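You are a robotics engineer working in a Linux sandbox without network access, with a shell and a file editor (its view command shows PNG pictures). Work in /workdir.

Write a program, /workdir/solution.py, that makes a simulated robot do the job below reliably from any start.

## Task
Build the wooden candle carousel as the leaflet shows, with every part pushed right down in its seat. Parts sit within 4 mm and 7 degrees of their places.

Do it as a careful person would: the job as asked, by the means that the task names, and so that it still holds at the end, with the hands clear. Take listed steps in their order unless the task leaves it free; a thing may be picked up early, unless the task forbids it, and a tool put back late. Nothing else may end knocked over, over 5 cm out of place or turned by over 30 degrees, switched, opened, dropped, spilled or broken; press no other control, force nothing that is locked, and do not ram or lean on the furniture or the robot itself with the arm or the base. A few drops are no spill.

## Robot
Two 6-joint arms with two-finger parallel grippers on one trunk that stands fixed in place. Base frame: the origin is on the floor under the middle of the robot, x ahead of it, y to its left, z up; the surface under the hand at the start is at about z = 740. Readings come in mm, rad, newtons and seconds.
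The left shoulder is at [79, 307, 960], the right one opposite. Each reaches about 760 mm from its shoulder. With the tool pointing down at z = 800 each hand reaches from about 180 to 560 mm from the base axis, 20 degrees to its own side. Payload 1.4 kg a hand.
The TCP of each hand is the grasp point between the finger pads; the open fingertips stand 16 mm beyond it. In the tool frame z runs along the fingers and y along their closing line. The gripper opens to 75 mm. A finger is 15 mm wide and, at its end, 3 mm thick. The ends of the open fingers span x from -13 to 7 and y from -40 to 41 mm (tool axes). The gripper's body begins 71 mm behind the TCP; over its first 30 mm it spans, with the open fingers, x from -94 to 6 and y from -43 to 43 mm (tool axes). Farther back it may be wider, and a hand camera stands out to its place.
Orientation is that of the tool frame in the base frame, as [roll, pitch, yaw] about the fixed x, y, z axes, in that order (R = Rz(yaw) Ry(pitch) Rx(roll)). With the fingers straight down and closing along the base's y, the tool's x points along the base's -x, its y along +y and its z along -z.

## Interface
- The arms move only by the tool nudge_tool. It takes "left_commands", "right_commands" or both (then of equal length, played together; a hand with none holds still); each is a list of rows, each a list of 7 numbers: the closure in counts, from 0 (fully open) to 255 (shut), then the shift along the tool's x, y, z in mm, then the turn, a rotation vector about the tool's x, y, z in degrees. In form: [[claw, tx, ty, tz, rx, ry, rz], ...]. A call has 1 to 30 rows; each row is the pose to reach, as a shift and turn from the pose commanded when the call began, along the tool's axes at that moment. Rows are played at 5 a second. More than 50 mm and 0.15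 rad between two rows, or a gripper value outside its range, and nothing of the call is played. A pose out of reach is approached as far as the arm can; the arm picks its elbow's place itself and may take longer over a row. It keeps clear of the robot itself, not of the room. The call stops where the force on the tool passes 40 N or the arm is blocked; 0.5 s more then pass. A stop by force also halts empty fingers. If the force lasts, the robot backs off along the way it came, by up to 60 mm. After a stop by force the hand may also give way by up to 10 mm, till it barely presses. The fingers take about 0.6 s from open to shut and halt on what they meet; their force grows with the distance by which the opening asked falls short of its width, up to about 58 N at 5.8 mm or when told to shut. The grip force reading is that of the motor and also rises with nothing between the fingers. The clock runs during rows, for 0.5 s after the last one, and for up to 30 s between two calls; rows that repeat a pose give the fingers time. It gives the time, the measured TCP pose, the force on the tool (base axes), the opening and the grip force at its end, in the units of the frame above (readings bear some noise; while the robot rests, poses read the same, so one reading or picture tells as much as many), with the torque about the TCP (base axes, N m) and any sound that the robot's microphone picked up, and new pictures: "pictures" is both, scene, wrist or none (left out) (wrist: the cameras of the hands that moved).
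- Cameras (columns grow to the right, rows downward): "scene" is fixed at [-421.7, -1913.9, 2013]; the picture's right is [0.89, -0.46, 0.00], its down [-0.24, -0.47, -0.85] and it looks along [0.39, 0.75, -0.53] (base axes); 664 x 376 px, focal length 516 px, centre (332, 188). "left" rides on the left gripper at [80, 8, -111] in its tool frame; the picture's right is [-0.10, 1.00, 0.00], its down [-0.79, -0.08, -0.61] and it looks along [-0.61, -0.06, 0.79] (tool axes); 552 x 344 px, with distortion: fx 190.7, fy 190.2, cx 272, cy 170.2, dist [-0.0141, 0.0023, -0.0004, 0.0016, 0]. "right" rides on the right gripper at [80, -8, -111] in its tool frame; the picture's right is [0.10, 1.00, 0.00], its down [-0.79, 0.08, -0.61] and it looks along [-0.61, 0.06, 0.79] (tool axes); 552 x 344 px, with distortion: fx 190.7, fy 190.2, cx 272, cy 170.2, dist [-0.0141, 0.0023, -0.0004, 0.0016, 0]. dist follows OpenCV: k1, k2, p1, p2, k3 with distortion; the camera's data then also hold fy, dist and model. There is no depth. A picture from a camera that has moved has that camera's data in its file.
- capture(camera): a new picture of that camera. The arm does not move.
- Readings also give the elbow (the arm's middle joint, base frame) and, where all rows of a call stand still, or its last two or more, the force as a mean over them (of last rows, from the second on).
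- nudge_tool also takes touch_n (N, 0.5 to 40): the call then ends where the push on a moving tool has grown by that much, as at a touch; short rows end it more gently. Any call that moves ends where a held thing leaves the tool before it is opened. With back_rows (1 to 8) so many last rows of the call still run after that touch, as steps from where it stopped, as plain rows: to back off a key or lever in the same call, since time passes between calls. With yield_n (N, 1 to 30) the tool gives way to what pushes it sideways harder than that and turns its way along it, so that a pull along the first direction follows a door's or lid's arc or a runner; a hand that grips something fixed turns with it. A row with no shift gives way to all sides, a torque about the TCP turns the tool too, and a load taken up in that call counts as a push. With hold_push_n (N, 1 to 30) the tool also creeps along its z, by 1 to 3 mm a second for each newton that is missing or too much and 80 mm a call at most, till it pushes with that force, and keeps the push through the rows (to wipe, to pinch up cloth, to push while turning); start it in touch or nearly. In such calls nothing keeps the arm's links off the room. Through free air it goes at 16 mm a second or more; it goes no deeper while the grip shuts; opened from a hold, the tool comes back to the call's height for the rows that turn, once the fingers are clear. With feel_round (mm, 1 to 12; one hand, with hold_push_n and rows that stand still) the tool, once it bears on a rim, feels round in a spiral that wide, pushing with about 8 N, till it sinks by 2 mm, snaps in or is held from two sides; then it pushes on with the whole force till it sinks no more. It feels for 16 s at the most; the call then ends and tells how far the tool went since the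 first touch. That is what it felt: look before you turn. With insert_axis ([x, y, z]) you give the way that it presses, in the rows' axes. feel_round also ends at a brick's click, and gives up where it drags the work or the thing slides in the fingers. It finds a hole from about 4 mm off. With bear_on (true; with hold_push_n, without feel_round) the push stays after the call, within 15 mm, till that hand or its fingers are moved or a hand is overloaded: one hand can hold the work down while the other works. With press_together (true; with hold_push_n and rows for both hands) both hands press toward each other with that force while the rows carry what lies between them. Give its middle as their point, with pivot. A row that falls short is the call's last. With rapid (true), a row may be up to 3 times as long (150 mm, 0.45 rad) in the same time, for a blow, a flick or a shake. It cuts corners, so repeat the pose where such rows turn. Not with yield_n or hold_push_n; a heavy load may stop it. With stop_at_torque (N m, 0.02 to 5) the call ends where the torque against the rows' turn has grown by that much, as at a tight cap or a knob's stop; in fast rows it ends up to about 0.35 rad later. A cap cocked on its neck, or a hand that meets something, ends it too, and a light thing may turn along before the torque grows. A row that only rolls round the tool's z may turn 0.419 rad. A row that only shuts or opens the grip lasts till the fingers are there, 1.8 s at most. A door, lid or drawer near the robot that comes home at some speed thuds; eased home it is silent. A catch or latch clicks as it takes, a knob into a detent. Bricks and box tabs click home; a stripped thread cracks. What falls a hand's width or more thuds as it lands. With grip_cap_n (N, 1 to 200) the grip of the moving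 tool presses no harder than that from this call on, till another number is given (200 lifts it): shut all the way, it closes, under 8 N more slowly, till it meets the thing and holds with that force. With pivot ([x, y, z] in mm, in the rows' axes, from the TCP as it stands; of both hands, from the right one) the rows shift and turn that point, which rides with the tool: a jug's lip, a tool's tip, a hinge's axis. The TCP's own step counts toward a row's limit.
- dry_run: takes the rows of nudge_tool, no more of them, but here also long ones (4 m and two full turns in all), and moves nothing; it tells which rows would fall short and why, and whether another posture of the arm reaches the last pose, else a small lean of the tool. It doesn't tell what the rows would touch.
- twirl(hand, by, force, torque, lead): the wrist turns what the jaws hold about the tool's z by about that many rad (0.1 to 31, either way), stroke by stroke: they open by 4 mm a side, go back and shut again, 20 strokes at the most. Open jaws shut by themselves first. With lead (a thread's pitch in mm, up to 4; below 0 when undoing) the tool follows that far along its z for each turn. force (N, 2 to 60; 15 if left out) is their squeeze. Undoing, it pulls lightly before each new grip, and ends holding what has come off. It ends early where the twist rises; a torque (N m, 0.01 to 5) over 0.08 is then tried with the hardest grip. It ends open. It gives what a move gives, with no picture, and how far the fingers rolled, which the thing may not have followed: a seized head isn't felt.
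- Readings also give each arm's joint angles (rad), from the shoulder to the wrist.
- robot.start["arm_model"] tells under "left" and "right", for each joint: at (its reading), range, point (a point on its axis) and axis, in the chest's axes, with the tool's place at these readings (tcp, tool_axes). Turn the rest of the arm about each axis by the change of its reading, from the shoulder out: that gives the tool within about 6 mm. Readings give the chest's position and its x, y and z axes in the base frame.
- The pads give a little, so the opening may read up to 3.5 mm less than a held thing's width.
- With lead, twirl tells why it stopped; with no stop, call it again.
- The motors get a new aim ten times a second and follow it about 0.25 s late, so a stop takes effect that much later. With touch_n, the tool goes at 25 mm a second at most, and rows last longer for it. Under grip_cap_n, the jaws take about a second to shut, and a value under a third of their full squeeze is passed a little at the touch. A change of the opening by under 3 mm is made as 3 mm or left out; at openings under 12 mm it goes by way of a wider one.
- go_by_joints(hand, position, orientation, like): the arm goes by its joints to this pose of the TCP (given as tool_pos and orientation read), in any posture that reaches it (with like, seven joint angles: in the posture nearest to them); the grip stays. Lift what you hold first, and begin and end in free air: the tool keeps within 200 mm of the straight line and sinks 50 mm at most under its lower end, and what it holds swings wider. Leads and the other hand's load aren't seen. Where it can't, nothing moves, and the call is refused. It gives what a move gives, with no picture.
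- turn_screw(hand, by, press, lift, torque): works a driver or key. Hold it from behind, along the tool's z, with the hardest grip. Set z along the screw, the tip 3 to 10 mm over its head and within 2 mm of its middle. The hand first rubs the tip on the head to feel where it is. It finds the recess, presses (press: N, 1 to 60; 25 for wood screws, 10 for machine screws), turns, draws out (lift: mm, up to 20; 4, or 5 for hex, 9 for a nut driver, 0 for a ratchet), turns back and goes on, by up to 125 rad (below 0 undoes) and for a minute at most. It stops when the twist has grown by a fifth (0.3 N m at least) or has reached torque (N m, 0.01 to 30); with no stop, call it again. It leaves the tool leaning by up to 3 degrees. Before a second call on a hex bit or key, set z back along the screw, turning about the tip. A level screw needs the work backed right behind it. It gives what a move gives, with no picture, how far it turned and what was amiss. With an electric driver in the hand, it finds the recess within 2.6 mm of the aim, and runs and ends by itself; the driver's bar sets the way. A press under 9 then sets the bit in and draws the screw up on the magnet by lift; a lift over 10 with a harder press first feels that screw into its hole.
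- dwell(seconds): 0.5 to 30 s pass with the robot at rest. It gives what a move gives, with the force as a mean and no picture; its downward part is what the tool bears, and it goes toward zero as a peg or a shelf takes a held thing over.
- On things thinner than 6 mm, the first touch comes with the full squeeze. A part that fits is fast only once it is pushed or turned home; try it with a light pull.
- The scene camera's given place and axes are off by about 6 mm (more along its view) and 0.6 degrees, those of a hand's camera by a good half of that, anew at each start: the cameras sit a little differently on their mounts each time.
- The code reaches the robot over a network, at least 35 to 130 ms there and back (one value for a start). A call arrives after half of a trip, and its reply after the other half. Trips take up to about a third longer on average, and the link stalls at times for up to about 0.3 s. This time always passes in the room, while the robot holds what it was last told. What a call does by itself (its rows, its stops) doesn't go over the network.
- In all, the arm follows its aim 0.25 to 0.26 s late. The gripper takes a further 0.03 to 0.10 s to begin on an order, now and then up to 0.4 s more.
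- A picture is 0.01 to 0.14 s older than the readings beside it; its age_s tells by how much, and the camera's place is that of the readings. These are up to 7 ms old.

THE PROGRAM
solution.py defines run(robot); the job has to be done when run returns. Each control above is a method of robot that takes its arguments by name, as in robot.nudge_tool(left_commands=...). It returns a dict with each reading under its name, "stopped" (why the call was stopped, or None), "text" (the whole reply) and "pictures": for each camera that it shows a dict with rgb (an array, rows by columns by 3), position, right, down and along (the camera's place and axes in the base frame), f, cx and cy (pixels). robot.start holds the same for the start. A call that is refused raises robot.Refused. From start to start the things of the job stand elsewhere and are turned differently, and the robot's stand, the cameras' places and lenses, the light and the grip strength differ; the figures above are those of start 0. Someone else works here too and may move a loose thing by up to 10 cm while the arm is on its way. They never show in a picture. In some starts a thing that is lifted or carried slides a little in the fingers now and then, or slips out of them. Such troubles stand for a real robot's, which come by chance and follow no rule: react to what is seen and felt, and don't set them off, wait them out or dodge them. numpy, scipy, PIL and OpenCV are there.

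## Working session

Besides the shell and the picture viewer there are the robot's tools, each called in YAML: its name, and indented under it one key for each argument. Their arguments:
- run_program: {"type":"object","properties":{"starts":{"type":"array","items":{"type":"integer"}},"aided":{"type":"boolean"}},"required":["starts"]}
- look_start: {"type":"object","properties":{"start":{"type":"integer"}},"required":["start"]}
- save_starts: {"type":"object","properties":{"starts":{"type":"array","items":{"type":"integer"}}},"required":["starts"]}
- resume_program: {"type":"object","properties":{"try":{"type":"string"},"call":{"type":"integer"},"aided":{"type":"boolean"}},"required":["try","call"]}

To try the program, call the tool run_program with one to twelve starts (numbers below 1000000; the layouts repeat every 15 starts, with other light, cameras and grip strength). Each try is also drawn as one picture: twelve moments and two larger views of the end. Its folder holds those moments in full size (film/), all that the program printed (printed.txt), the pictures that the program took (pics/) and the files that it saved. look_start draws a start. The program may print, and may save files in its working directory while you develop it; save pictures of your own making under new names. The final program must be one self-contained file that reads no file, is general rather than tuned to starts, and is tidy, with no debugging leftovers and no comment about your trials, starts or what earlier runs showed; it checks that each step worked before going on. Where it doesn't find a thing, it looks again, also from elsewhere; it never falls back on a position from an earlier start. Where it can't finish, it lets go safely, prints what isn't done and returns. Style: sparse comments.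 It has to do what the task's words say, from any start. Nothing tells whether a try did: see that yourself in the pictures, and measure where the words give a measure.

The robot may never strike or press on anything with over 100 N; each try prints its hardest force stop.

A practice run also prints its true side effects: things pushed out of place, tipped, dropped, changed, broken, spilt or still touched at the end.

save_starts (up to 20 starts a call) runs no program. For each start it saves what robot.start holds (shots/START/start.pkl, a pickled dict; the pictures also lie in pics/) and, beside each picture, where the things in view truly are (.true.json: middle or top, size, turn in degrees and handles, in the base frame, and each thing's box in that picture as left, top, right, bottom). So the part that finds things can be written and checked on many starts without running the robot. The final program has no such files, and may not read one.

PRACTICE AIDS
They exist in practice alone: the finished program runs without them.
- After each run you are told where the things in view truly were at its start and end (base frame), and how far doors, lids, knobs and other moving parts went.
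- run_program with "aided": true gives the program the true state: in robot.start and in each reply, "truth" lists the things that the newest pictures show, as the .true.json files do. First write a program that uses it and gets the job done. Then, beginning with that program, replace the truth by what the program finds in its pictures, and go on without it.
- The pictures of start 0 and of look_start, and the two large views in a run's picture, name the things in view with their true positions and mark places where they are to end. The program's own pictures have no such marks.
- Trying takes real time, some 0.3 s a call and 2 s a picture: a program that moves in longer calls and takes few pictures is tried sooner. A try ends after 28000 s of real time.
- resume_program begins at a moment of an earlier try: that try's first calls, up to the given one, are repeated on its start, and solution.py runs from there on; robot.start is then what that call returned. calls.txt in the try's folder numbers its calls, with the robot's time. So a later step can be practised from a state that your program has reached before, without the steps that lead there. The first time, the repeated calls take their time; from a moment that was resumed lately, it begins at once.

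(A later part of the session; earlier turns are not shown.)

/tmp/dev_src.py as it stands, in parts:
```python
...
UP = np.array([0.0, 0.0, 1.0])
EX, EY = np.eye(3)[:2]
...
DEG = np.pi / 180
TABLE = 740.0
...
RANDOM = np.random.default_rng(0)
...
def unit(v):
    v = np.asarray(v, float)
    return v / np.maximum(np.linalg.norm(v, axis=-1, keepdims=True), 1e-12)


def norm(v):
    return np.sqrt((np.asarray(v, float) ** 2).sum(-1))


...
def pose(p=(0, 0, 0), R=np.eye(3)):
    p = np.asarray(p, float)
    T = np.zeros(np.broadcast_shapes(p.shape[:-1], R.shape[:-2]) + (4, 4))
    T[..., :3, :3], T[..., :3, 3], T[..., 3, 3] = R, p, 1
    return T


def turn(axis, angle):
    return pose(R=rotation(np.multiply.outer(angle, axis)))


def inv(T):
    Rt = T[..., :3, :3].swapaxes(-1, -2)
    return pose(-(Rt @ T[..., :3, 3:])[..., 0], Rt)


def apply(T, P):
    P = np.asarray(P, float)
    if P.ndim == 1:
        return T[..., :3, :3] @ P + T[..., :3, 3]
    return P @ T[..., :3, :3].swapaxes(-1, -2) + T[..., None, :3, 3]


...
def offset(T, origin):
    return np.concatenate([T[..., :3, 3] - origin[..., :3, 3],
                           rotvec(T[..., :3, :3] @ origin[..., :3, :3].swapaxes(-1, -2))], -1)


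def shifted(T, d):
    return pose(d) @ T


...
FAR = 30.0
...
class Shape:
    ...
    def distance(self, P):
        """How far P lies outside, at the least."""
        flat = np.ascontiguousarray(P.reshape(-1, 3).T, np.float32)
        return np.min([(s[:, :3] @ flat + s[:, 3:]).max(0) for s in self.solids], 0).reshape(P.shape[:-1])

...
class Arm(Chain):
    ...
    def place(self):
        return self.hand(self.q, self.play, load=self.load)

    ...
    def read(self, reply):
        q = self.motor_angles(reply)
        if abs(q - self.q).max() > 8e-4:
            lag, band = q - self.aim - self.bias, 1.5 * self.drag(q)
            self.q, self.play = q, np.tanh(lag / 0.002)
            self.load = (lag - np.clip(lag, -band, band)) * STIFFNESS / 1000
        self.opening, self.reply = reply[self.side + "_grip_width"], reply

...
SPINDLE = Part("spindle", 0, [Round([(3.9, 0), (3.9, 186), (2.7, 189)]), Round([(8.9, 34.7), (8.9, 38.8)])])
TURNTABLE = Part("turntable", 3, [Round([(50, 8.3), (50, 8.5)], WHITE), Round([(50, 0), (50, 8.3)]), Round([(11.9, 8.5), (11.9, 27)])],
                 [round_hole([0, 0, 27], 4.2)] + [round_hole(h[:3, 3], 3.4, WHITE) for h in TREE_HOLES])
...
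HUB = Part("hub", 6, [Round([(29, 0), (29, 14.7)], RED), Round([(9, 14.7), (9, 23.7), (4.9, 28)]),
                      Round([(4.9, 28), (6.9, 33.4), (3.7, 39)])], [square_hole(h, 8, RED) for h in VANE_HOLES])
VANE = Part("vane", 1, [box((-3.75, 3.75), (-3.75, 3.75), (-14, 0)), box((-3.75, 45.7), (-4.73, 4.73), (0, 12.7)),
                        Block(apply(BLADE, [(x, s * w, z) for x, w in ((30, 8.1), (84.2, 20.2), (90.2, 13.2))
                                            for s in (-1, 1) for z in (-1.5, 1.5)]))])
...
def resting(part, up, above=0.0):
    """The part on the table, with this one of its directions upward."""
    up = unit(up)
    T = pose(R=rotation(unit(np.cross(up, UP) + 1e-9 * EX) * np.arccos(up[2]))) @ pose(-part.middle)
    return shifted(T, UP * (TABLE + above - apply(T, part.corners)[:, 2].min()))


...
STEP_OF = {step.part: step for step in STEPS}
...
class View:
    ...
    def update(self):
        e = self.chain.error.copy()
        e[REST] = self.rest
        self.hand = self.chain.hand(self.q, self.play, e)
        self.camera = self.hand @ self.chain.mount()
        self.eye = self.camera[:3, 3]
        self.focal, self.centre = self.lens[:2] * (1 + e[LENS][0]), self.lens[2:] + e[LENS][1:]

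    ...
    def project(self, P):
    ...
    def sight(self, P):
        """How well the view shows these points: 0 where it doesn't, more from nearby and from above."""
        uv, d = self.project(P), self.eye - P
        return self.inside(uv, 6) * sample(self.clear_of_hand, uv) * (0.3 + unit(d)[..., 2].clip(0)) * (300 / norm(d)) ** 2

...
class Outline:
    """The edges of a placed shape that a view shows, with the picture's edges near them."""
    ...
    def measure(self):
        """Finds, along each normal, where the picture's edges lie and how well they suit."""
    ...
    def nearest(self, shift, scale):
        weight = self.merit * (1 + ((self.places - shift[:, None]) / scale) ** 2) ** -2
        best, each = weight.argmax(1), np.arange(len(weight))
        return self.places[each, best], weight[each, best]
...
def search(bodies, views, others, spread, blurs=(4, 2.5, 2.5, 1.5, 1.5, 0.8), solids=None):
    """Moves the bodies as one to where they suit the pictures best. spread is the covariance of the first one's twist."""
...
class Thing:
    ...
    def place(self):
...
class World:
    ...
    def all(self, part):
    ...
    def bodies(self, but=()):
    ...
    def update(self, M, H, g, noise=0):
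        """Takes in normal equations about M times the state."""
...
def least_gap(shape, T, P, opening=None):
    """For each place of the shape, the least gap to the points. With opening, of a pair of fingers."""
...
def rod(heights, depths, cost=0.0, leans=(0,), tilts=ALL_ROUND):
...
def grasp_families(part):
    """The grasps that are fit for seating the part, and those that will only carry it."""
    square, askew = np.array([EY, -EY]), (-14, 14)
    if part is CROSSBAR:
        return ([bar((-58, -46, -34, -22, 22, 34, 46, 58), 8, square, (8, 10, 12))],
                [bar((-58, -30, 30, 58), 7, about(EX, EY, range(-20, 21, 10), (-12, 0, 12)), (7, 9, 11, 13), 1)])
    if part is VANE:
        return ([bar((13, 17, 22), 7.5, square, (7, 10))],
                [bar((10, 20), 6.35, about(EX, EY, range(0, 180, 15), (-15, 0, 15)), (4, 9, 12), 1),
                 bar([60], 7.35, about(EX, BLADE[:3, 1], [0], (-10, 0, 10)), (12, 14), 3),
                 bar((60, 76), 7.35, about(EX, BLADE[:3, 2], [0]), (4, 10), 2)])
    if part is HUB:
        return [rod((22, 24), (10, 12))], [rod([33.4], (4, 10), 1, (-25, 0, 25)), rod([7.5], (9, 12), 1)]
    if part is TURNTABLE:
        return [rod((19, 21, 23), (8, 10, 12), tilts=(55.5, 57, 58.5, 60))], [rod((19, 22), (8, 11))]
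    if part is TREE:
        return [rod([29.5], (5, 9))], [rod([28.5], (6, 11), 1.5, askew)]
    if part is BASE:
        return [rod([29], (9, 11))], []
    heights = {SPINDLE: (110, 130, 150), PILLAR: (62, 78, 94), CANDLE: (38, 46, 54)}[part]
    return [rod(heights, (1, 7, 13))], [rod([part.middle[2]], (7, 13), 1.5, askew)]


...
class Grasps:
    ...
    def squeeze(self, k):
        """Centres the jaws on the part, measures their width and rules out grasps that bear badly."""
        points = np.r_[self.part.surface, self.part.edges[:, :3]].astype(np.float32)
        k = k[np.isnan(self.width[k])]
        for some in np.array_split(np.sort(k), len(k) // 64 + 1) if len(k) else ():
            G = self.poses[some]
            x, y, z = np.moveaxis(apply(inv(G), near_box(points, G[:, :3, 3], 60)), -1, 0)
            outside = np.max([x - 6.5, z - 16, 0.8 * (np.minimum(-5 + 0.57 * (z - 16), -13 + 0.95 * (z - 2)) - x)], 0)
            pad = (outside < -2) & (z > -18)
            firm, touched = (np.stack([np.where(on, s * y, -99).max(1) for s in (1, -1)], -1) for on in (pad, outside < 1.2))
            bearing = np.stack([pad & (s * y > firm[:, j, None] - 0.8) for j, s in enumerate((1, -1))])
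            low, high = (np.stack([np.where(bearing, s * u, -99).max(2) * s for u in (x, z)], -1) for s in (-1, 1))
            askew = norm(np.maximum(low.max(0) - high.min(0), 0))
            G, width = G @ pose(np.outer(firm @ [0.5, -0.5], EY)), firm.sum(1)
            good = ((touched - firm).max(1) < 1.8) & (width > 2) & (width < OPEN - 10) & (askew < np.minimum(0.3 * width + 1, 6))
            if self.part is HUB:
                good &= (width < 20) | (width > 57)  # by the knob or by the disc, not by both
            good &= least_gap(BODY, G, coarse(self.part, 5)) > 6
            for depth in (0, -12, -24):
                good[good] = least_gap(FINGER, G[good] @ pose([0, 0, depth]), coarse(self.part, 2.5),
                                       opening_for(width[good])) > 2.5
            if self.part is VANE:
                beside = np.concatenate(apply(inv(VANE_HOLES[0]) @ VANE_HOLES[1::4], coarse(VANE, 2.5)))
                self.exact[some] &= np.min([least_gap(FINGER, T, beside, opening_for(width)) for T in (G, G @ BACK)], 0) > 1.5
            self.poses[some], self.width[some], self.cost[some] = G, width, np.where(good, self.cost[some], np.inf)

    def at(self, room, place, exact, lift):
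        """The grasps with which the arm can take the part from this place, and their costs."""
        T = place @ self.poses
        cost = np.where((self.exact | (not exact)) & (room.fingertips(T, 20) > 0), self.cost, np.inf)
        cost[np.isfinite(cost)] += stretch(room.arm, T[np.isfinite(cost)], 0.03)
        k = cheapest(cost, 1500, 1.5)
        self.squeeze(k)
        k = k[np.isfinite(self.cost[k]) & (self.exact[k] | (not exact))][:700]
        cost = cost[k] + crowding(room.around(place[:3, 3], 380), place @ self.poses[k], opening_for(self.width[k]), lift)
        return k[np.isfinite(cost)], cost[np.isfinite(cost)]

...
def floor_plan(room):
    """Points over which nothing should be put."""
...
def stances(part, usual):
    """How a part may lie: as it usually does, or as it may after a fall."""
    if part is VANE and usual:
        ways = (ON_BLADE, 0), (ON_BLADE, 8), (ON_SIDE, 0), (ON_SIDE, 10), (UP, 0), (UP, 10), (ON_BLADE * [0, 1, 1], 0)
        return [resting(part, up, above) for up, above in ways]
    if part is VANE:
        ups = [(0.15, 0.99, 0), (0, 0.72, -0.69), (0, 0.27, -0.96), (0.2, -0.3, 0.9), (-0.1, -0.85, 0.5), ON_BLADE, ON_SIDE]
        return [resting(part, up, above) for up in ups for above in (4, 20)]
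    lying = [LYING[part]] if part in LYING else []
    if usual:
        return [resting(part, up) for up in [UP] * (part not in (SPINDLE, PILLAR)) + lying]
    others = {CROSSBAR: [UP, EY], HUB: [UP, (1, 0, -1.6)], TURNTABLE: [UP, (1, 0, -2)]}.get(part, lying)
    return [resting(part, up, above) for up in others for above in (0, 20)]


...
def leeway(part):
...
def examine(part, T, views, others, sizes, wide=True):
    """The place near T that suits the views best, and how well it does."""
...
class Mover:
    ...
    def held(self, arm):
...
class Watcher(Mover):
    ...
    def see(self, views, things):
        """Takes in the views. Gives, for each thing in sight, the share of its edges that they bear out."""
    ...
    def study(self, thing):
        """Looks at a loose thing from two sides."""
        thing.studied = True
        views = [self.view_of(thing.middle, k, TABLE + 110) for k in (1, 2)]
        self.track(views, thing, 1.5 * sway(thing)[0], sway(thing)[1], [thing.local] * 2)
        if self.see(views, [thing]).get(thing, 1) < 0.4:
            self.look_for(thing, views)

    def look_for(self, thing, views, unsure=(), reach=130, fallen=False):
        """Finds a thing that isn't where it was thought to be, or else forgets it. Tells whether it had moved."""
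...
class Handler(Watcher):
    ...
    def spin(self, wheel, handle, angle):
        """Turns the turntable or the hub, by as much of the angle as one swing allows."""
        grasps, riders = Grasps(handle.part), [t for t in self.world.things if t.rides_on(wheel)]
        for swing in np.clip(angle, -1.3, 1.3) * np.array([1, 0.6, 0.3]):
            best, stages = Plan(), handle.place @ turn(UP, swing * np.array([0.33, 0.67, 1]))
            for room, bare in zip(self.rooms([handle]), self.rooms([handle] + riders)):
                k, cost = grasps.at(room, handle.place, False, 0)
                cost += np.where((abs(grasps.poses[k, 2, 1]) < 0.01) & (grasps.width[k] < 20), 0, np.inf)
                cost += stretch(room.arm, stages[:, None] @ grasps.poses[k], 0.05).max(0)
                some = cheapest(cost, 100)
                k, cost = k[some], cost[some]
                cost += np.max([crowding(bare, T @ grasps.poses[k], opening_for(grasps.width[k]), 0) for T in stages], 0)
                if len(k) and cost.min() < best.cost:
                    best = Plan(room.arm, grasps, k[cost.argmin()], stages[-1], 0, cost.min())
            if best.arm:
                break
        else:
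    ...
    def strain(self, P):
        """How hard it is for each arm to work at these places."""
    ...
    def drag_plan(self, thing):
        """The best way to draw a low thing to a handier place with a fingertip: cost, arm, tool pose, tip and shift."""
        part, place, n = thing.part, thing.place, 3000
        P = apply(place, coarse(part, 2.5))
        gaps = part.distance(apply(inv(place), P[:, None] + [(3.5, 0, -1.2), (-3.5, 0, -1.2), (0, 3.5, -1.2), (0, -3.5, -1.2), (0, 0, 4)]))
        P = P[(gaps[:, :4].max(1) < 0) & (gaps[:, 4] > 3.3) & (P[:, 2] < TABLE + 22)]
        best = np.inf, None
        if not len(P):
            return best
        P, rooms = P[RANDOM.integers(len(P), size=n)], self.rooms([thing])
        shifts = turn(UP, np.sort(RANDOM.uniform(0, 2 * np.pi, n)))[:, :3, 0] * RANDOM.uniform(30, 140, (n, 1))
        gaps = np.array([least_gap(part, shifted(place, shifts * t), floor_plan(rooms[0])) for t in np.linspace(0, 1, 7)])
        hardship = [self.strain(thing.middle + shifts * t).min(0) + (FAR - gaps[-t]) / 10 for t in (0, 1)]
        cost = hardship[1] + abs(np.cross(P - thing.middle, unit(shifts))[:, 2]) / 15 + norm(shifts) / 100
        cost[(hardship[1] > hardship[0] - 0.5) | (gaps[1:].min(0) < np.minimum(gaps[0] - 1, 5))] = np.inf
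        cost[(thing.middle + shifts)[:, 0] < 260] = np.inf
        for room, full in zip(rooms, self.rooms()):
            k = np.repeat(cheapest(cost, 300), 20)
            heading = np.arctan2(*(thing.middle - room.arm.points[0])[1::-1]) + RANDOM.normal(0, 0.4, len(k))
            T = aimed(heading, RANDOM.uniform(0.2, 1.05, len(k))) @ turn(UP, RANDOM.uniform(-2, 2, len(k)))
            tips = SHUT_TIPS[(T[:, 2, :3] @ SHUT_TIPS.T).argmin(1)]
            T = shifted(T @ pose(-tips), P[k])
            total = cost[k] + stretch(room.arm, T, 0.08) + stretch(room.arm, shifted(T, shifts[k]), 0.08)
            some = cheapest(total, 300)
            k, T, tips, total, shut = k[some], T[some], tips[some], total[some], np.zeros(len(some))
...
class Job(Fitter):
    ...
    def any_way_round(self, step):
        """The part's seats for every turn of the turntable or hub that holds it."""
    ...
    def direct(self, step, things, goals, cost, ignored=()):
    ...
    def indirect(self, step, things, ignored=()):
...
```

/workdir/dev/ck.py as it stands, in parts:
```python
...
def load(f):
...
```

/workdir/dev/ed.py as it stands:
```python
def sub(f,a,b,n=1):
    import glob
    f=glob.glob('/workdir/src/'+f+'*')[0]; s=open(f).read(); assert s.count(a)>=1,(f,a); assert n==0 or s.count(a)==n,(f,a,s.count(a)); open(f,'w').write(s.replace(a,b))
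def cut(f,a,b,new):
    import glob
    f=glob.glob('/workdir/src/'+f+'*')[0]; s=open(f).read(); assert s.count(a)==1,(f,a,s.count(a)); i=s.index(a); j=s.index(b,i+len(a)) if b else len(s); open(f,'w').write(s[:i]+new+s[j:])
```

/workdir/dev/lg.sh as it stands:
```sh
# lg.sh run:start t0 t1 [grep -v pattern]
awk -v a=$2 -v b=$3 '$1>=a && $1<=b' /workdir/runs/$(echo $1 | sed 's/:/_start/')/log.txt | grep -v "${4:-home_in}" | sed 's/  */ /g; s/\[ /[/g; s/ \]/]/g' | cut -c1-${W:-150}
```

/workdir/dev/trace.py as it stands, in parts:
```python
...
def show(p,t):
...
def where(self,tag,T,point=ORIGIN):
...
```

View /workdir/v/a.png

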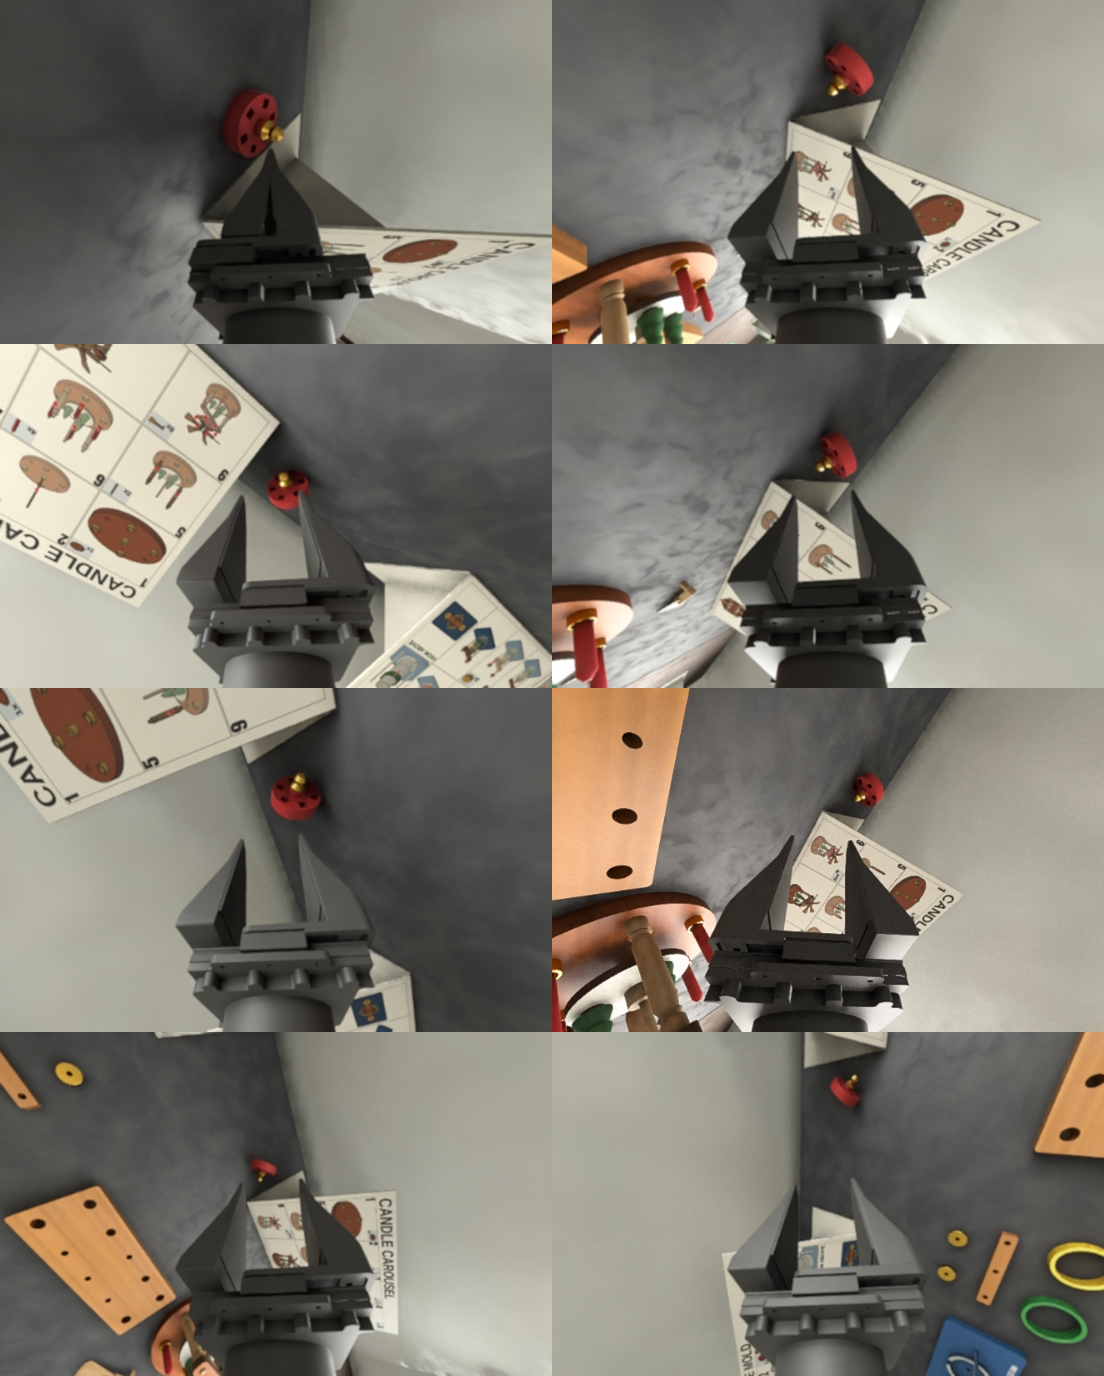

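```bash
cd /workdir; export OMP_NUM_THREADS=1 OPENBLAS_NUM_THREADS=1; cat > /tmp/t1.py <<'EOF'
exec(open('/workdir/dev/ck.py').read())
d='/workdir/runs/036_start3/'
for n in (332,333,337,340):
    D=pickle.load(open(d+'v%04d.pkl'%n,'rb'))
    print(n,[t for t in (D[3] or []) if 'hub' in t['name']])
j=load(d+'ck027.pkl'); w=j.world
for n in (333,334,335,336,337,339,340,342,344,348,349,354):
    v=load(d+'v%04d.pkl'%n).v
    T=shifted(resting(HUB,UP),[784,187,0])
    r=examine(HUB,T,[v],w.bodies(),leeway(HUB)*[4,4,8,1,1,3])
    print(n,r[0][:3,3].round(),round(r[1],2),v.eye.round(), round(float(v.sight(T[:3,3][None])[0]),2))
EOF
python3 /tmp/t1.py | cat
```

```text
332 [{'name': 'red hub', 'centre': [793.0, 184.0, 759.0], 'size': [58.0, 58.0, 39.0], 'yaw': 143.0, 'tilt': 0, 'foot_top_z': [740.0, 779.0]}]
333 [{'name': 'red hub', 'centre': [757.0, 187.0, 769.0], 'size': [58.0, 58.0, 39.0], 'yaw': 135.0, 'tilt': 90, 'foot_top_z': [731.0, 807.0]}]
337 [{'name': 'red hub', 'centre': [757.0, 187.0, 769.0], 'size': [58.0, 58.0, 39.0], 'yaw': 135.0, 'tilt': 90, 'foot_top_z': [731.0, 807.0]}]
340 [{'name': 'red hub', 'centre': [757.0, 187.0, 769.0], 'size': [58.0, 58.0, 39.0], 'yaw': 135.0, 'tilt': 90, 'foot_top_z': [731.0, 807.0]}]
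333 [769. 187. 737.] 0.09 [583. 266. 923.] 1.06
334 [793. 208. 750.] 0.16 [527. 131. 905.] 0.78
335 [818. 168. 741.] 0.11 [550. 268. 908.] 0.87
336 [811. 204. 736.] 0.16 [566. 170. 918.] 1.06
337 [813. 198. 746.] 0.17 [421. 205. 928.] 0.41
339 [750. 166. 739.] 0.23 [ 501.  575. 1085.] 0.23
340 [762. 180. 739.] 0.1 [ 547.  304. 1142.] 0.44
342 [794. 208. 744.] 0.15 [ 194.   65. 1111.] 0.15
344 [787. 182. 740.] 0.15 [ 345.  323. 1137.] 0.23
348 [769. 179. 739.] 0.1 [ 532.  280. 1108.] 0.48
349 [777. 211. 743.] 0.24 [ 451.   -2. 1132.] 0.3
354 [773. 224. 744.] 0.25 [ 514. -147. 1091.] 0.27
```

```bash
cd /workdir; export OMP_NUM_THREADS=1 OPENBLAS_NUM_THREADS=1; cat > /tmp/e2.py <<'EOF'
exec(open('/workdir/dev/ed.py').read())
sub('62_','HUB: [UP, (1, 0, -1.6)], TURNTABLE: [UP, (1, 0, -2)]','HUB: [UP, EX, (1, 0, -1.6)], TURNTABLE: [UP, (1, 0, -2)]')
sub('50_','return [rod((22, 24), (10, 12))], [rod([33.4], (4, 10), 1, (-25, 0, 25)), rod([7.5], (9, 12), 1)]',
 'return ([rod((22, 24), (10, 12)), rod((24, 26), (8, 10), 0.5, tilts=(40, 48, 52, 55))],\n                [rod((33.4, 36), (4, 8), 1, (-25, 0, 25)), rod([7.5], (9, 12), 1)])')
sub('50_','''                good &= (width < 20) | (width > 57)  # by the knob or by the disc, not by both
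''','''                good &= ((width < 20) | (width > 57)) & ((touched - firm).max(1) < 0.6)
                self.exact[some] &= width > 17.6
''')
sub('50_','''        k = k[np.isfinite(self.cost[k]) & (self.exact[k] | (not exact))][:700]
''','''        least = 17.6 if self.part is HUB and lift else 0  # the ball will turn the hub, but not carry it
        k = k[np.isfinite(self.cost[k]) & (self.exact[k] | (not exact)) & (self.width[k] > least)][:700]
''')
sub('70_','''                cost += np.where((abs(grasps.poses[k, 2, 1]) < 0.01) & (grasps.width[k] < 20), 0, np.inf)
''','''                steep = (grasps.poses[k, 2, 2] < -0.33) | (handle.part is SPINDLE)
                cost += np.where((abs(grasps.poses[k, 2, 1]) < 0.01) & (grasps.width[k] < 20) & steep, 0, np.inf)
''')
cut('70_','''        gaps = part.distance(apply(inv(place), P[:, None] + [(3.5''','''        for room, full in zip(rooms''','''
        def depth(points):
            return -part.distance(apply(inv(place), points))

        rim = np.array([EX, -EX, EY, -EY])
        P = P[(depth(P[:, None] + 3.5 * rim - 1.2 * UP).min(1) > 0) & (depth(P + 4 * UP) < -3.3) & (P[:, 2] < TABLE + 22)]
        best = np.inf, None
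        if not len(P):
            return best
        P, rooms = P[RANDOM.integers(len(P), size=n)], self.rooms([thing])
        shifts = turn(UP, np.sort(RANDOM.uniform(0, 2 * np.pi, n)))[:, :3, 0] * RANDOM.uniform(30, 140, (n, 1))
        gaps = np.array([least_gap(part, shifted(place, shifts * t), floor_plan(rooms[0])) for t in np.linspace(0, 1, 7)])
        hardship = [self.strain(thing.middle + shifts * t).min(0) + (FAR - gaps[-t]) / 10 for t in (0, 1)]
        cost = hardship[1] + abs(np.cross(P - thing.middle, unit(shifts))[:, 2]) / 15 + norm(shifts) / 100
        cost += 1.5 * (depth(P[:, None] + 7 * rim - 1.2 * UP) < 0).sum(1)
        tips_over = depth(P + 0.8 * (P[:, 2:] - TABLE) * unit(shifts) - 1.2 * UP) < 0
        cost[tips_over | (hardship[1] > hardship[0] - 0.5) | (gaps[1:].min(0) < np.minimum(gaps[0] - 1, 5))] = np.inf
        cost[(thing.middle + shifts)[:, 0] < 260] = np.inf
''')
sub('66_','''            self.look_for(thing, views)

''','''            self.look_for(thing, views, reach=180)

''')
EOF
python3 /tmp/e2.py; cat > /tmp/t1.py <<'EOF'
exec(open('/workdir/dev/ck.py').read())
import time
j=load('/workdir/runs/036_start3/ck017.pkl'); h,=j.world.all(HUB)
st=STEP_OF[HUB]
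for dx in (0,-10,-20,-30,-50,-80):
    h.local=shifted(h.local,[dx-(h.place[0,3]-754),0,0])
    t=time.time(); p,_=j.direct(st,[h],*j.any_way_round(st)); print(dx,'direct',show(p,h)); p,_=j.indirect(st,[h]); print('   fetch',show(p,h),round(time.time()-t,1))
    if dx==0:
        c,*r=j.drag_plan(h); print(c, r and (r[0].side, apply(r[1],r[2])-h.place[:3,3], r[3], np.arccos(-r[1][2,2])/DEG))
EOF
python3 /tmp/t1.py | cat
```

```text
0 direct none
   fetch none 3.8
6.237088381998189 ('left', array([-13.1,   0.2,  14.6]), array([-124.5,   18. ,    0. ]), np.float64(56.56414011981707))
-10 direct left c2.7 w18 at [-4.  7. 32.] tilt 55->55 from [744. 193. 740.] to [465. -97. 911.]
   fetch left c4.6 w18 at [-4.  7. 32.] tilt 55->55 from [744. 193. 740.] to [549. 303. 740.] 3.6
-20 direct left c2.1 w18 at [-4.  7. 32.] tilt 55->55 from [734. 193. 740.] to [465. -97. 911.]
   fetch left c3.9 w18 at [-4.  7. 32.] tilt 55->55 from [734. 193. 740.] to [599. 178. 740.] 3.6
-30 direct left c1.7 w18 at [-4.  7. 32.] tilt 55->55 from [724. 193. 740.] to [465. -97. 911.]
   fetch left c3.7 w18 at [-4.  7. 32.] tilt 55->55 from [724. 193. 740.] to [595. 289. 740.] 3.8
-50 direct left c1.4 w18 at [-4.  7. 32.] tilt 55->55 from [704. 193. 740.] to [465. -97. 911.]
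   fetch left c3.1 w18 at [-4.  7. 32.] tilt 55->55 from [704. 193. 740.] to [615. 236. 740.] 3.8
-80 direct left c1.3 w18 at [-4.  6. 33.] tilt 48->48 from [674. 193. 740.] to [465. -97. 911.]
   fetch left c2.8 w18 at [-4.  6. 33.] tilt 48->48 from [674. 193. 740.] to [611. 232. 740.] 4.2
```

```bash
cd /workdir; export OMP_NUM_THREADS=1 OPENBLAS_NUM_THREADS=1; cat > /tmp/t2.py <<'EOF'
exec(open('/workdir/dev/ck.py').read())
import re
note=lambda *a:None
FLIP=pose(UP*13.7)@turn(EX,np.pi)
def tenon(view,T,others):
    o=Outline(view,VANE,T,others,1.5)
    if len(o.P)<3: return 0,0
    o.measure(); w=o.nearest(np.zeros(len(o.P)),1.2)[1][apply(inv(T),o.P)[:,2]<-2]
    return len(w),round(float(w.sum()/(len(w)+3)),2)
for s in sys.argv[1:]:
    d='/workdir/runs/036_start%s/'%s; L=open(d+'log.txt').read().split('\n'); last=[]; on=False
    for l in L:
        if ' grasp vane' in l: on=True; last=[]
        m=re.search(r'see#\d+ v(\d+) ',l)
        if m and on: last.append(int(m.group(1)))
        if 'TROUBLE' in l: on=False
        if 'in hand' in l and on:
            on=False; out=[]
            for n in last[-3:]:
                j=load(d+'v%04d.pkl'%n); j.seen=lambda *a:None; t=min(j.world.all(VANE),key=lambda t:norm(t.middle-apply(j.a.place,UP*40)))
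                h=j.held(j.a); t=h or t
                sc=j.see([j.v],[t]).get(t,0); j.v.update(); o=j.world.bodies([t])
                out.append('%d%s %.2f %s %s'%(n,'H' if h else ' ',sc,tenon(j.v,t.place,o),tenon(j.v,t.place@FLIP,o)))
            print(s,' | '.join(out),flush=True)
EOF
(python3 /tmp/t2.py 14 2 5 | cat) & (python3 /tmp/t2.py 13 6 8 | cat); wait
```

```text
14 281  0.58 (24, 0.54) (43, 0.21) | 282  0.60 (24, 0.59) (45, 0.26) | 283H 0.60 (25, 0.63) (25, 0.22)
13 197  0.60 (0, 0.0) (32, 0.14) | 198  0.49 (0, 0.0) (45, 0.27) | 199H 0.69 (28, 0.61) (39, 0.24)
14 295  0.67 (19, 0.7) (36, 0.33) | 296  0.70 (21, 0.81) (41, 0.4) | 297H 0.76 (27, 0.72) (25, 0.22)
13 266  0.65 (23, 0.52) (38, 0.27) | 267  0.57 (25, 0.61) (45, 0.4) | 268H 0.58 (28, 0.54) (27, 0.15)
14 309  0.51 (20, 0.73) (38, 0.27) | 310  0.50 (21, 0.71) (40, 0.26) | 311H 0.68 (28, 0.75) (14, 0.22)
13 280  0.45 (0, 0.0) (42, 0.23) | 281  0.45 (3, 0.29) (43, 0.18) | 282H 0.73 (26, 0.76) (18, 0.1)
14 332  0.66 (19, 0.64) (41, 0.32) | 333  0.64 (24, 0.69) (43, 0.4) | 334H 0.68 (24, 0.74) (21, 0.29)
13 294  0.51 (0, 0.0) (37, 0.2) | 295  0.48 (0, 0.0) (45, 0.21) | 296H 0.66 (18, 0.7) (41, 0.15)
14 346  0.69 (39, 0.62) (39, 0.12) | 347  0.73 (47, 0.69) (31, 0.09) | 348H 0.65 (15, 0.6) (18, 0.1)
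13 311  0.54 (5, 0.14) (44, 0.11) | 312  0.61 (6, 0.12) (45, 0.15) | 313H 0.54 (6, 0.29) (23, 0.1)
14 354  0.62 (39, 0.52) (44, 0.14) | 355  0.68 (44, 0.55) (47, 0.09) | 356H 0.74 (22, 0.67) (29, 0.1)
13 325  0.65 (11, 0.48) (41, 0.13) | 326  0.67 (20, 0.4) (49, 0.12) | 327H 0.62 (0, 0.0) (33, 0.28)
14 359  0.66 (6, 0.38) (37, 0.15) | 360  0.74 (0, 0.0) (46, 0.22) | 361H 0.81 (0, 0.0) (23, 0.21)
13 336  0.72 (0, 0.0) (37, 0.24) | 337  0.77 (7, 0.37) (49, 0.1) | 338H 0.77 (0, 0.0) (23, 0.32)
14 385  0.72 (8, 0.46) (36, 0.19) | 386  0.52 (0, 0.0) (44, 0.18) | 387H 0.63 (0, 0.0) (24, 0.36)
13 350  0.66 (34, 0.63) (44, 0.2) | 351  0.62 (42, 0.56) (48, 0.2) | 352H 0.48 (12, 0.55) (21, 0.08)
14 391  0.58 (0, 0.0) (34, 0.36) | 392  0.63 (0, 0.0) (45, 0.16) | 393H 0.65 (0, 0.0) (33, 0.31)
13 356  0.75 (0, 0.0) (46, 0.09) | 357  0.78 (0, 0.0) (47, 0.08) | 358H 0.74 (0, 0.0) (23, 0.06)
6 241  0.60 (19, 0.67) (40, 0.21) | 242  0.60 (24, 0.73) (45, 0.17) | 243H 0.68 (27, 0.78) (16, 0.22)
2 233  0.75 (25, 0.7) (45, 0.29) | 234  0.76 (29, 0.8) (45, 0.31) | 235H 0.77 (36, 0.74) (17, 0.1)
6 267  0.56 (0, 0.0) (44, 0.12) | 268  0.71 (5, 0.45) (47, 0.09) | 269H 0.52 (0, 0.0) (21, 0.05)
2 247  0.72 (0, 0.0) (42, 0.19) | 248  0.73 (10, 0.68) (47, 0.12) | 249H 0.68 (0, 0.0) (19, 0.19)
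6 283  0.64 (30, 0.7) (36, 0.27) | 284  0.57 (30, 0.5) (38, 0.17) | 285H 0.74 (33, 0.73) (4, 0.0)
2 261  0.66 (0, 0.0) (40, 0.06) | 262  0.69 (9, 0.51) (49, 0.1) | 263H 0.60 (6, 0.41) (19, 0.17)
6 301  0.58 (22, 0.53) (42, 0.21) | 302  0.65 (29, 0.61) (51, 0.14) | 303H 0.56 (24, 0.47) (42, 0.17)
2 275  0.71 (42, 0.62) (38, 0.14) | 276  0.71 (45, 0.5) (30, 0.06) | 277H 0.81 (16, 0.74) (33, 0.17)
6 306  0.54 (30, 0.69) (41, 0.19) | 307  0.55 (31, 0.66) (40, 0.18) | 308H 0.69 (28, 0.72) (9, 0.22)
2 280  0.70 (12, 0.15) (37, 0.13) | 281  0.74 (4, 0.23) (47, 0.24) | 282H 0.78 (0, 0.0) (19, 0.2)
6 320  0.56 (37, 0.43) (40, 0.1) | 321  0.65 (36, 0.39) (37, 0.05) | 322H 0.22 (24, 0.17) (2, 0.07)
2 294  0.65 (19, 0.44) (47, 0.23) | 295  0.68 (20, 0.44) (55, 0.16) | 296H 0.53 (0, 0.0) (27, 0.19)
6 325  0.62 (39, 0.54) (45, 0.14) | 326  0.52 (35, 0.51) (43, 0.11) | 327H 0.36 (21, 0.3) (10, 0.06)
2 305  0.57 (0, 0.0) (44, 0.11) | 306  0.55 (8, 0.3) (46, 0.1) | 307H 0.63 (6, 0.49) (19, 0.12)
2 319  0.63 (29, 0.56) (38, 0.2) | 320  0.58 (41, 0.53) (28, 0.27) | 321H 0.45 (14, 0.59) (14, 0.15)
8 188  0.72 (24, 0.51) (21, 0.44) | 189  0.79 (20, 0.54) (49, 0.2) | 190H 0.72 (27, 0.59) (54, 0.09)
2 333  0.57 (12, 0.26) (34, 0.07) | 334  0.53 (9, 0.32) (52, 0.1) | 335H 0.63 (6, 0.38) (19, 0.16)
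8 244  0.56 (11, 0.42) (39, 0.2) | 245  0.63 (8, 0.43) (44, 0.13) | 246H 0.71 (6, 0.38) (22, 0.15)
5 231  0.69 (21, 0.68) (40, 0.24) | 232  0.71 (22, 0.75) (41, 0.44) | 233H 0.71 (26, 0.65) (25, 0.3)
8 258  0.61 (7, 0.33) (38, 0.08) | 259  0.61 (6, 0.31) (46, 0.19) | 260H 0.69 (6, 0.29) (21, 0.23)
5 245  0.57 (17, 0.57) (34, 0.19) | 246  0.58 (21, 0.65) (43, 0.24) | 247H 0.55 (25, 0.58) (34, 0.15)
8 272  0.62 (18, 0.66) (36, 0.29) | 273  0.68 (22, 0.68) (43, 0.34) | 274H 0.65 (27, 0.67) (21, 0.28)
5 259  0.46 (0, 0.0) (37, 0.21) | 260  0.49 (0, 0.0) (41, 0.21) | 261H 0.71 (26, 0.81) (18, 0.11)
8 286  0.67 (18, 0.71) (44, 0.26) | 287  0.68 (18, 0.74) (45, 0.3) | 288H 0.70 (24, 0.65) (40, 0.23)
5 273  0.63 (7, 0.27) (43, 0.17) | 274  0.58 (6, 0.56) (47, 0.09) | 275H 0.49 (0, 0.0) (21, 0.21)
8 300  0.66 (38, 0.59) (36, 0.21) | 301  0.80 (46, 0.69) (24, 0.21) | 302H 0.74 (15, 0.56) (28, 0.17)
8 305  0.78 (11, 0.55) (38, 0.34) | 306  0.84 (19, 0.6) (48, 0.26) | 307H 0.76 (0, 0.0) (23, 0.32)
5 287  0.47 (0, 0.0) (36, 0.27) | 288  0.55 (0, 0.0) (44, 0.26) | 289H 0.66 (21, 0.66) (37, 0.21)
8 310  0.53 (8, 0.27) (34, 0.12) | 311  0.58 (6, 0.31) (48, 0.11) | 312H 0.70 (0, 0.0) (21, 0.24)
5 304  0.54 (21, 0.69) (35, 0.25) | 305  0.51 (25, 0.71) (40, 0.21) | 306H 0.71 (27, 0.75) (21, 0.23)
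8 324  0.81 (30, 0.53) (47, 0.29) | 325  0.80 (25, 0.61) (45, 0.25) | 326H 0.16 (6, 0.01) (28, 0.09)
8 329  0.66 (0, 0.0) (39, 0.14) | 330  0.69 (7, 0.33) (49, 0.22) | 331H 0.81 (0, 0.0) (21, 0.29)
```

```bash
cd /workdir; export OMP_NUM_THREADS=1 OPENBLAS_NUM_THREADS=1; W=150 sh dev/lg.sh 036:14 1700 2400 'home_in\|homed\|  seen\|## ck\|lookout\|sunk\|pressed\|eased\|resync' | tail -64; python3 dev/mm.py 3 036:14:h353 036:14:h391 036:14:h392 2>/dev/null; python3 dev/sn.py 036:14 1900 2400 | tail -5
```

```text
1960.9 see#237 v379 vane 0.32
1970.0 see#238 v380 vane 0.38
1987.6 see#239 v381 vane 0.46
1987.6 TROUBLE Trouble('a thing had to be looked for')
1989.5 direct none
1989.5 spun none
1989.5 fetch none
2007.5 see#240 v382,383 vane 0.29
2007.5 look for vane [391.7 -483.8 753.4]
2007.5 found 0 0.51 [280.9 -407.3 764.]
2018.7 see#241 v384 vane 0.30
2018.7 found 1 0.58 [290.1 -399.7 757.4]
2018.7 see#242 v384 
2018.7 direct right c4.4 w9 at [22. 0. 14.] tilt 18->3 from [333. -399. 755.] to [466. -142. 928.]
2018.7 grasp vane right c4.4 w9 at [22. 0. 14.] tilt 18->3 from [333. -399. 755.] to [466. -142. 928.]
2028.6 see#243 v385 boar 0.67 vane 0.69
2030.6 see#244 v386 boar 0.56 vane 0.59
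2035.7 at grasp [0.1 -0.5 0.1 -0.1 0.2 -0.1]
2038.5 width 8.8 of 9.5
2040.1 see#245 v387 vane* 0.59
2040.1 in hand [1.6 0.8 11.1 -3.6 4.5 1.] 8.8
2040.1 TROUBLE Unfit()
2042.1 see#246 v388 vane* 0.65
2042.1 set down vane [320.4 -367.2 754.5] 0.7
2046.5 see#247 v389 boar 0.72 vane* 0.68
2055.7 see#248 v390 boar 0.67 vane 0.54
2055.7 direct right c4.4 w9 at [22. 0. 14.] tilt 11->3 from [314. -369. 750.] to [466. -142. 929.]
2055.7 grasp vane right c4.4 w9 at [22. 0. 14.] tilt 11->3 from [314. -369. 750.] to [466. -142. 929.]
2057.9 see#249 v391 boar 0.63 vane 0.59
2059.8 see#250 v392 boar 0.55 vane 0.66
2064.9 at grasp [0.6 0. 0.2 -0.2 -0. -0.1]
2067.4 width 9.1 of 9.5
2069.0 see#251 v393 vane* 0.68
2069.0 in hand [3.2 -1. 11.6 4.6 0.1 0.6] 8.8
2069.0 seat vane [466. -141.7 928.8] 1.7
2074.1 see#252 v394 base 0.77 vane* 0.70 cros 0.69 pill 0.51 pill 0.48 turn 0.77 vane 0.77 vane 0.76 vane 0.76 vane 0.79 tree 0.78
2084.2 see#253 v395,396 base 0.69 vane* 0.68 hub 0.64 vane 0.76 vane 0.69 vane 0.79 vane 0.75 vane 0.81
2095.4 see#254 v397,398 base 0.73 vane* 0.69 hub 0.62 vane 0.77 vane 0.69 vane 0.77 vane 0.73 vane 0.81
2103.2 see#255 v399,400 base 0.69 vane* 0.70 hub 0.60 vane 0.74 vane 0.69 vane 0.78 vane 0.70 vane 0.82
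2103.2 entered? [-0.3 1.2 -10.1] [-0.6 1.9 -0.] Fz 0.1 w 8.8
2106.6 see#256 v401,402 base 0.73 vane* 0.71 hub 0.50 vane 0.75 vane 0.65 vane 0.73 vane 0.67 vane 0.79
2109.8 REPLY ['heard: thud']
2111.4 turned hub 6.88 0.51
2111.4 see#257 v403,404 base 0.71 hub 0.55 vane 0.12 vane 0.78 vane 0.70 vane 0.76 vane 0.74 vane 0.78
2111.4 look for vane [495.5 -171.4 937.3]
2127.8 see#258 v405 hub 0.66 vane 0.09
2133.1 see#259 v406 hub 0.56 vane 0.08
2133.1 found 2 0.52 [453.4 -239.7 766.1]
2133.1 see#260 v406 
2133.1 TROUBLE Trouble('it has left its seat')
2144.1 direct right c3.6 w9 at [12. 0. 16.] tilt 42->33 from [455. -282. 759.] to [466. -145. 932.]
2144.1 grasp vane right c3.6 w9 at [12. 0. 16.] tilt 42->33 from [455. -282. 759.] to [466. -145. 932.]
2147.1 see#261 v407 boar 0.80 base 0.62 vane 0.12 pill 0.67 turn 0.75 cand 0.60 cand 0.65
2147.1 look for vane [453.4 -239.7 766.1]
2147.1 found 0 0.52 [546.2 -177. 762.7]
2159.1 see#262 v408 vane 0.08
2159.1 found 1 0.4 [536. -161.8 769.5]
2171.8 see#263 v409 vane 0.11
2171.8 found 2 0.38 [503. -154.7 789.9]
2171.8 see#264 v410 vane 0.09
2171.8 found 3 0.46 [524.2 -132. 769.1]
2171.8 see#265 v410 
2171.8 TROUBLE Trouble('a thing had to be looked for')
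2171.8 END cpu 341
r 2127.8 32 follow tip [ 540.  -129.4  995. ] aim [ 5.   0.3 -1.3] lag [-0.3  0.9 -0.6 -0.6 -0.8  0.1] el 76 F -8.1 -1.0 -3.3
r 2133.1 21 follow tip [ 529.2 -145.  1006.8] aim [-1.3  2.4 -4.8] lag [ 0.3  0.5 -0.   0.2 -0.2 -0.2] el 63 F -0.9 -0.4 -0.8
r 2147.1 10 follow tip [ 424.7 -316.5  874.4] aim [0.9 0.8 4.4] lag [-0.  -1.2  1.  -1.2 -0.5  0. ] el 117 F 2.7 -1.1 -0.6
r 2159.1 28 follow tip [ 449.5 -273.9  839.9] aim [-1.1  0.2 -6.3] lag [ 0.2  0.8  0.2 -0.4  0.5  0.1] el 121 F 2.3 -1.2 1.7
r 2171.8 10 follow tip [ 464.5 -286.3  838.9] aim [-1.2  3.2 -3. ] lag [ 0.2  0.9 -0.6  0.6 -0.6 -0.3] el 86 F -3.4 0.7 -0.7
```

```bash
cd /workdir; export OMP_NUM_THREADS=1 OPENBLAS_NUM_THREADS=1; cat > /tmp/t3.py <<'EOF'
exec(open('/workdir/dev/ck.py').read())
note=lambda *a:None
FLIP=pose(UP*13.7)@turn(EX,np.pi)
def tenon(view,T,others):
    o=Outline(view,VANE,T,others,1.5)
    if len(o.P)<3: return 0,0
    o.measure(); w=o.nearest(np.zeros(len(o.P)),1.2)[1][apply(inv(T),o.P)[:,2]<-2]
    return len(w),round(float(w.sum()/(len(w)+3)),2)
def crop(v,Ts,o):
    out=[]
    c=v.project(apply(Ts[0],VANE.middle)[None])[0]
    for T in Ts:
        M=np.array([[3,0,150-3*c[0]],[0,3,150-3*c[1]]]); im=cv2.warpAffine(v.rgb[:,:,::-1].copy(),M,(300,300),flags=cv2.INTER_CUBIC)
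        for u in Outline(v,VANE,T,o,2).uv: cv2.circle(im,tuple(((u-c)*3+150).round().astype(int)),1,(0,255,0),-1)
        out.append(cv2.flip(im,-1))
    return np.hstack(out)
ims=[]
for a in sys.argv[1:]:
    s,n=a.split(':'); d='/workdir/runs/036_start%s/'%s
    j=load(d+'v%04d.pkl'%int(n)); j.seen=lambda *a:None; t=min(j.world.all(VANE),key=lambda t:norm(t.middle-apply(j.a.place,UP*40)))
    t=j.held(j.a) or t; sc=j.see([j.v],[t]).get(t,0); j.v.update(); o=j.world.bodies([t])
    best=max((examine(VANE,t.place@FLIP,[j.v],o,leeway(VANE)*k) for k in (0.5,1,2)),key=lambda r:r[1])
    own=examine(VANE,t.place,[j.v],o,leeway(VANE)*.3,False)
    print(a,'%.2f %.2f'%(sc,own[1]),tenon(j.v,t.place,o),'flip %.2f'%best[1],tenon(j.v,best[0],o),offset(best[0],t.place@FLIP).round(2))
    ims.append(crop(j.v,[t.place,best[0]],o))
ims+=[ims[0]*0]*(len(ims)%2)
cv2.imwrite('/workdir/v/a.png',np.vstack([np.hstack(ims[i:i+2]) for i in range(0,len(ims),2)]))
EOF
python3 /tmp/t3.py 14:360 14:361 14:385 14:387 14:391 14:392 14:393 8:307 | cat
```

```text
14:360 0.74 0.74 (0, 0.0) flip 0.60 (45, 0.29) [ 0.2  0.2 -0.3  0.   0.   0. ]
14:361 0.81 0.82 (0, 0.0) flip 0.72 (23, 0.29) [ 0.1 -0.3  0.5  0.   0.   0. ]
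14:385 0.72 0.68 (8, 0.47) flip 0.71 (34, 0.45) [  1.4   3.3 -12.3   0.1   0.    0. ]
14:387 0.62 0.64 (0, 0.0) flip 0.71 (26, 0.5) [ 0.5 -0.  -1.2  0.   0.  -0. ]
14:391 0.58 0.59 (0, 0.0) flip 0.69 (35, 0.48) [  0.6   4.3 -12.3   0.    0.1   0. ]
14:392 0.63 0.66 (0, 0.0) flip 0.71 (42, 0.5) [  1.1   3.9 -12.    0.1   0.1   0. ]
14:393 0.67 0.66 (0, 0.0) flip 0.72 (31, 0.34) [ 1.1  0.4 -1.9  0.1  0.   0. ]
8:307 0.72 0.75 (0, 0.0) flip 0.73 (22, 0.34) [ 0.6 -0.2  0.1  0.   0.   0. ]
```

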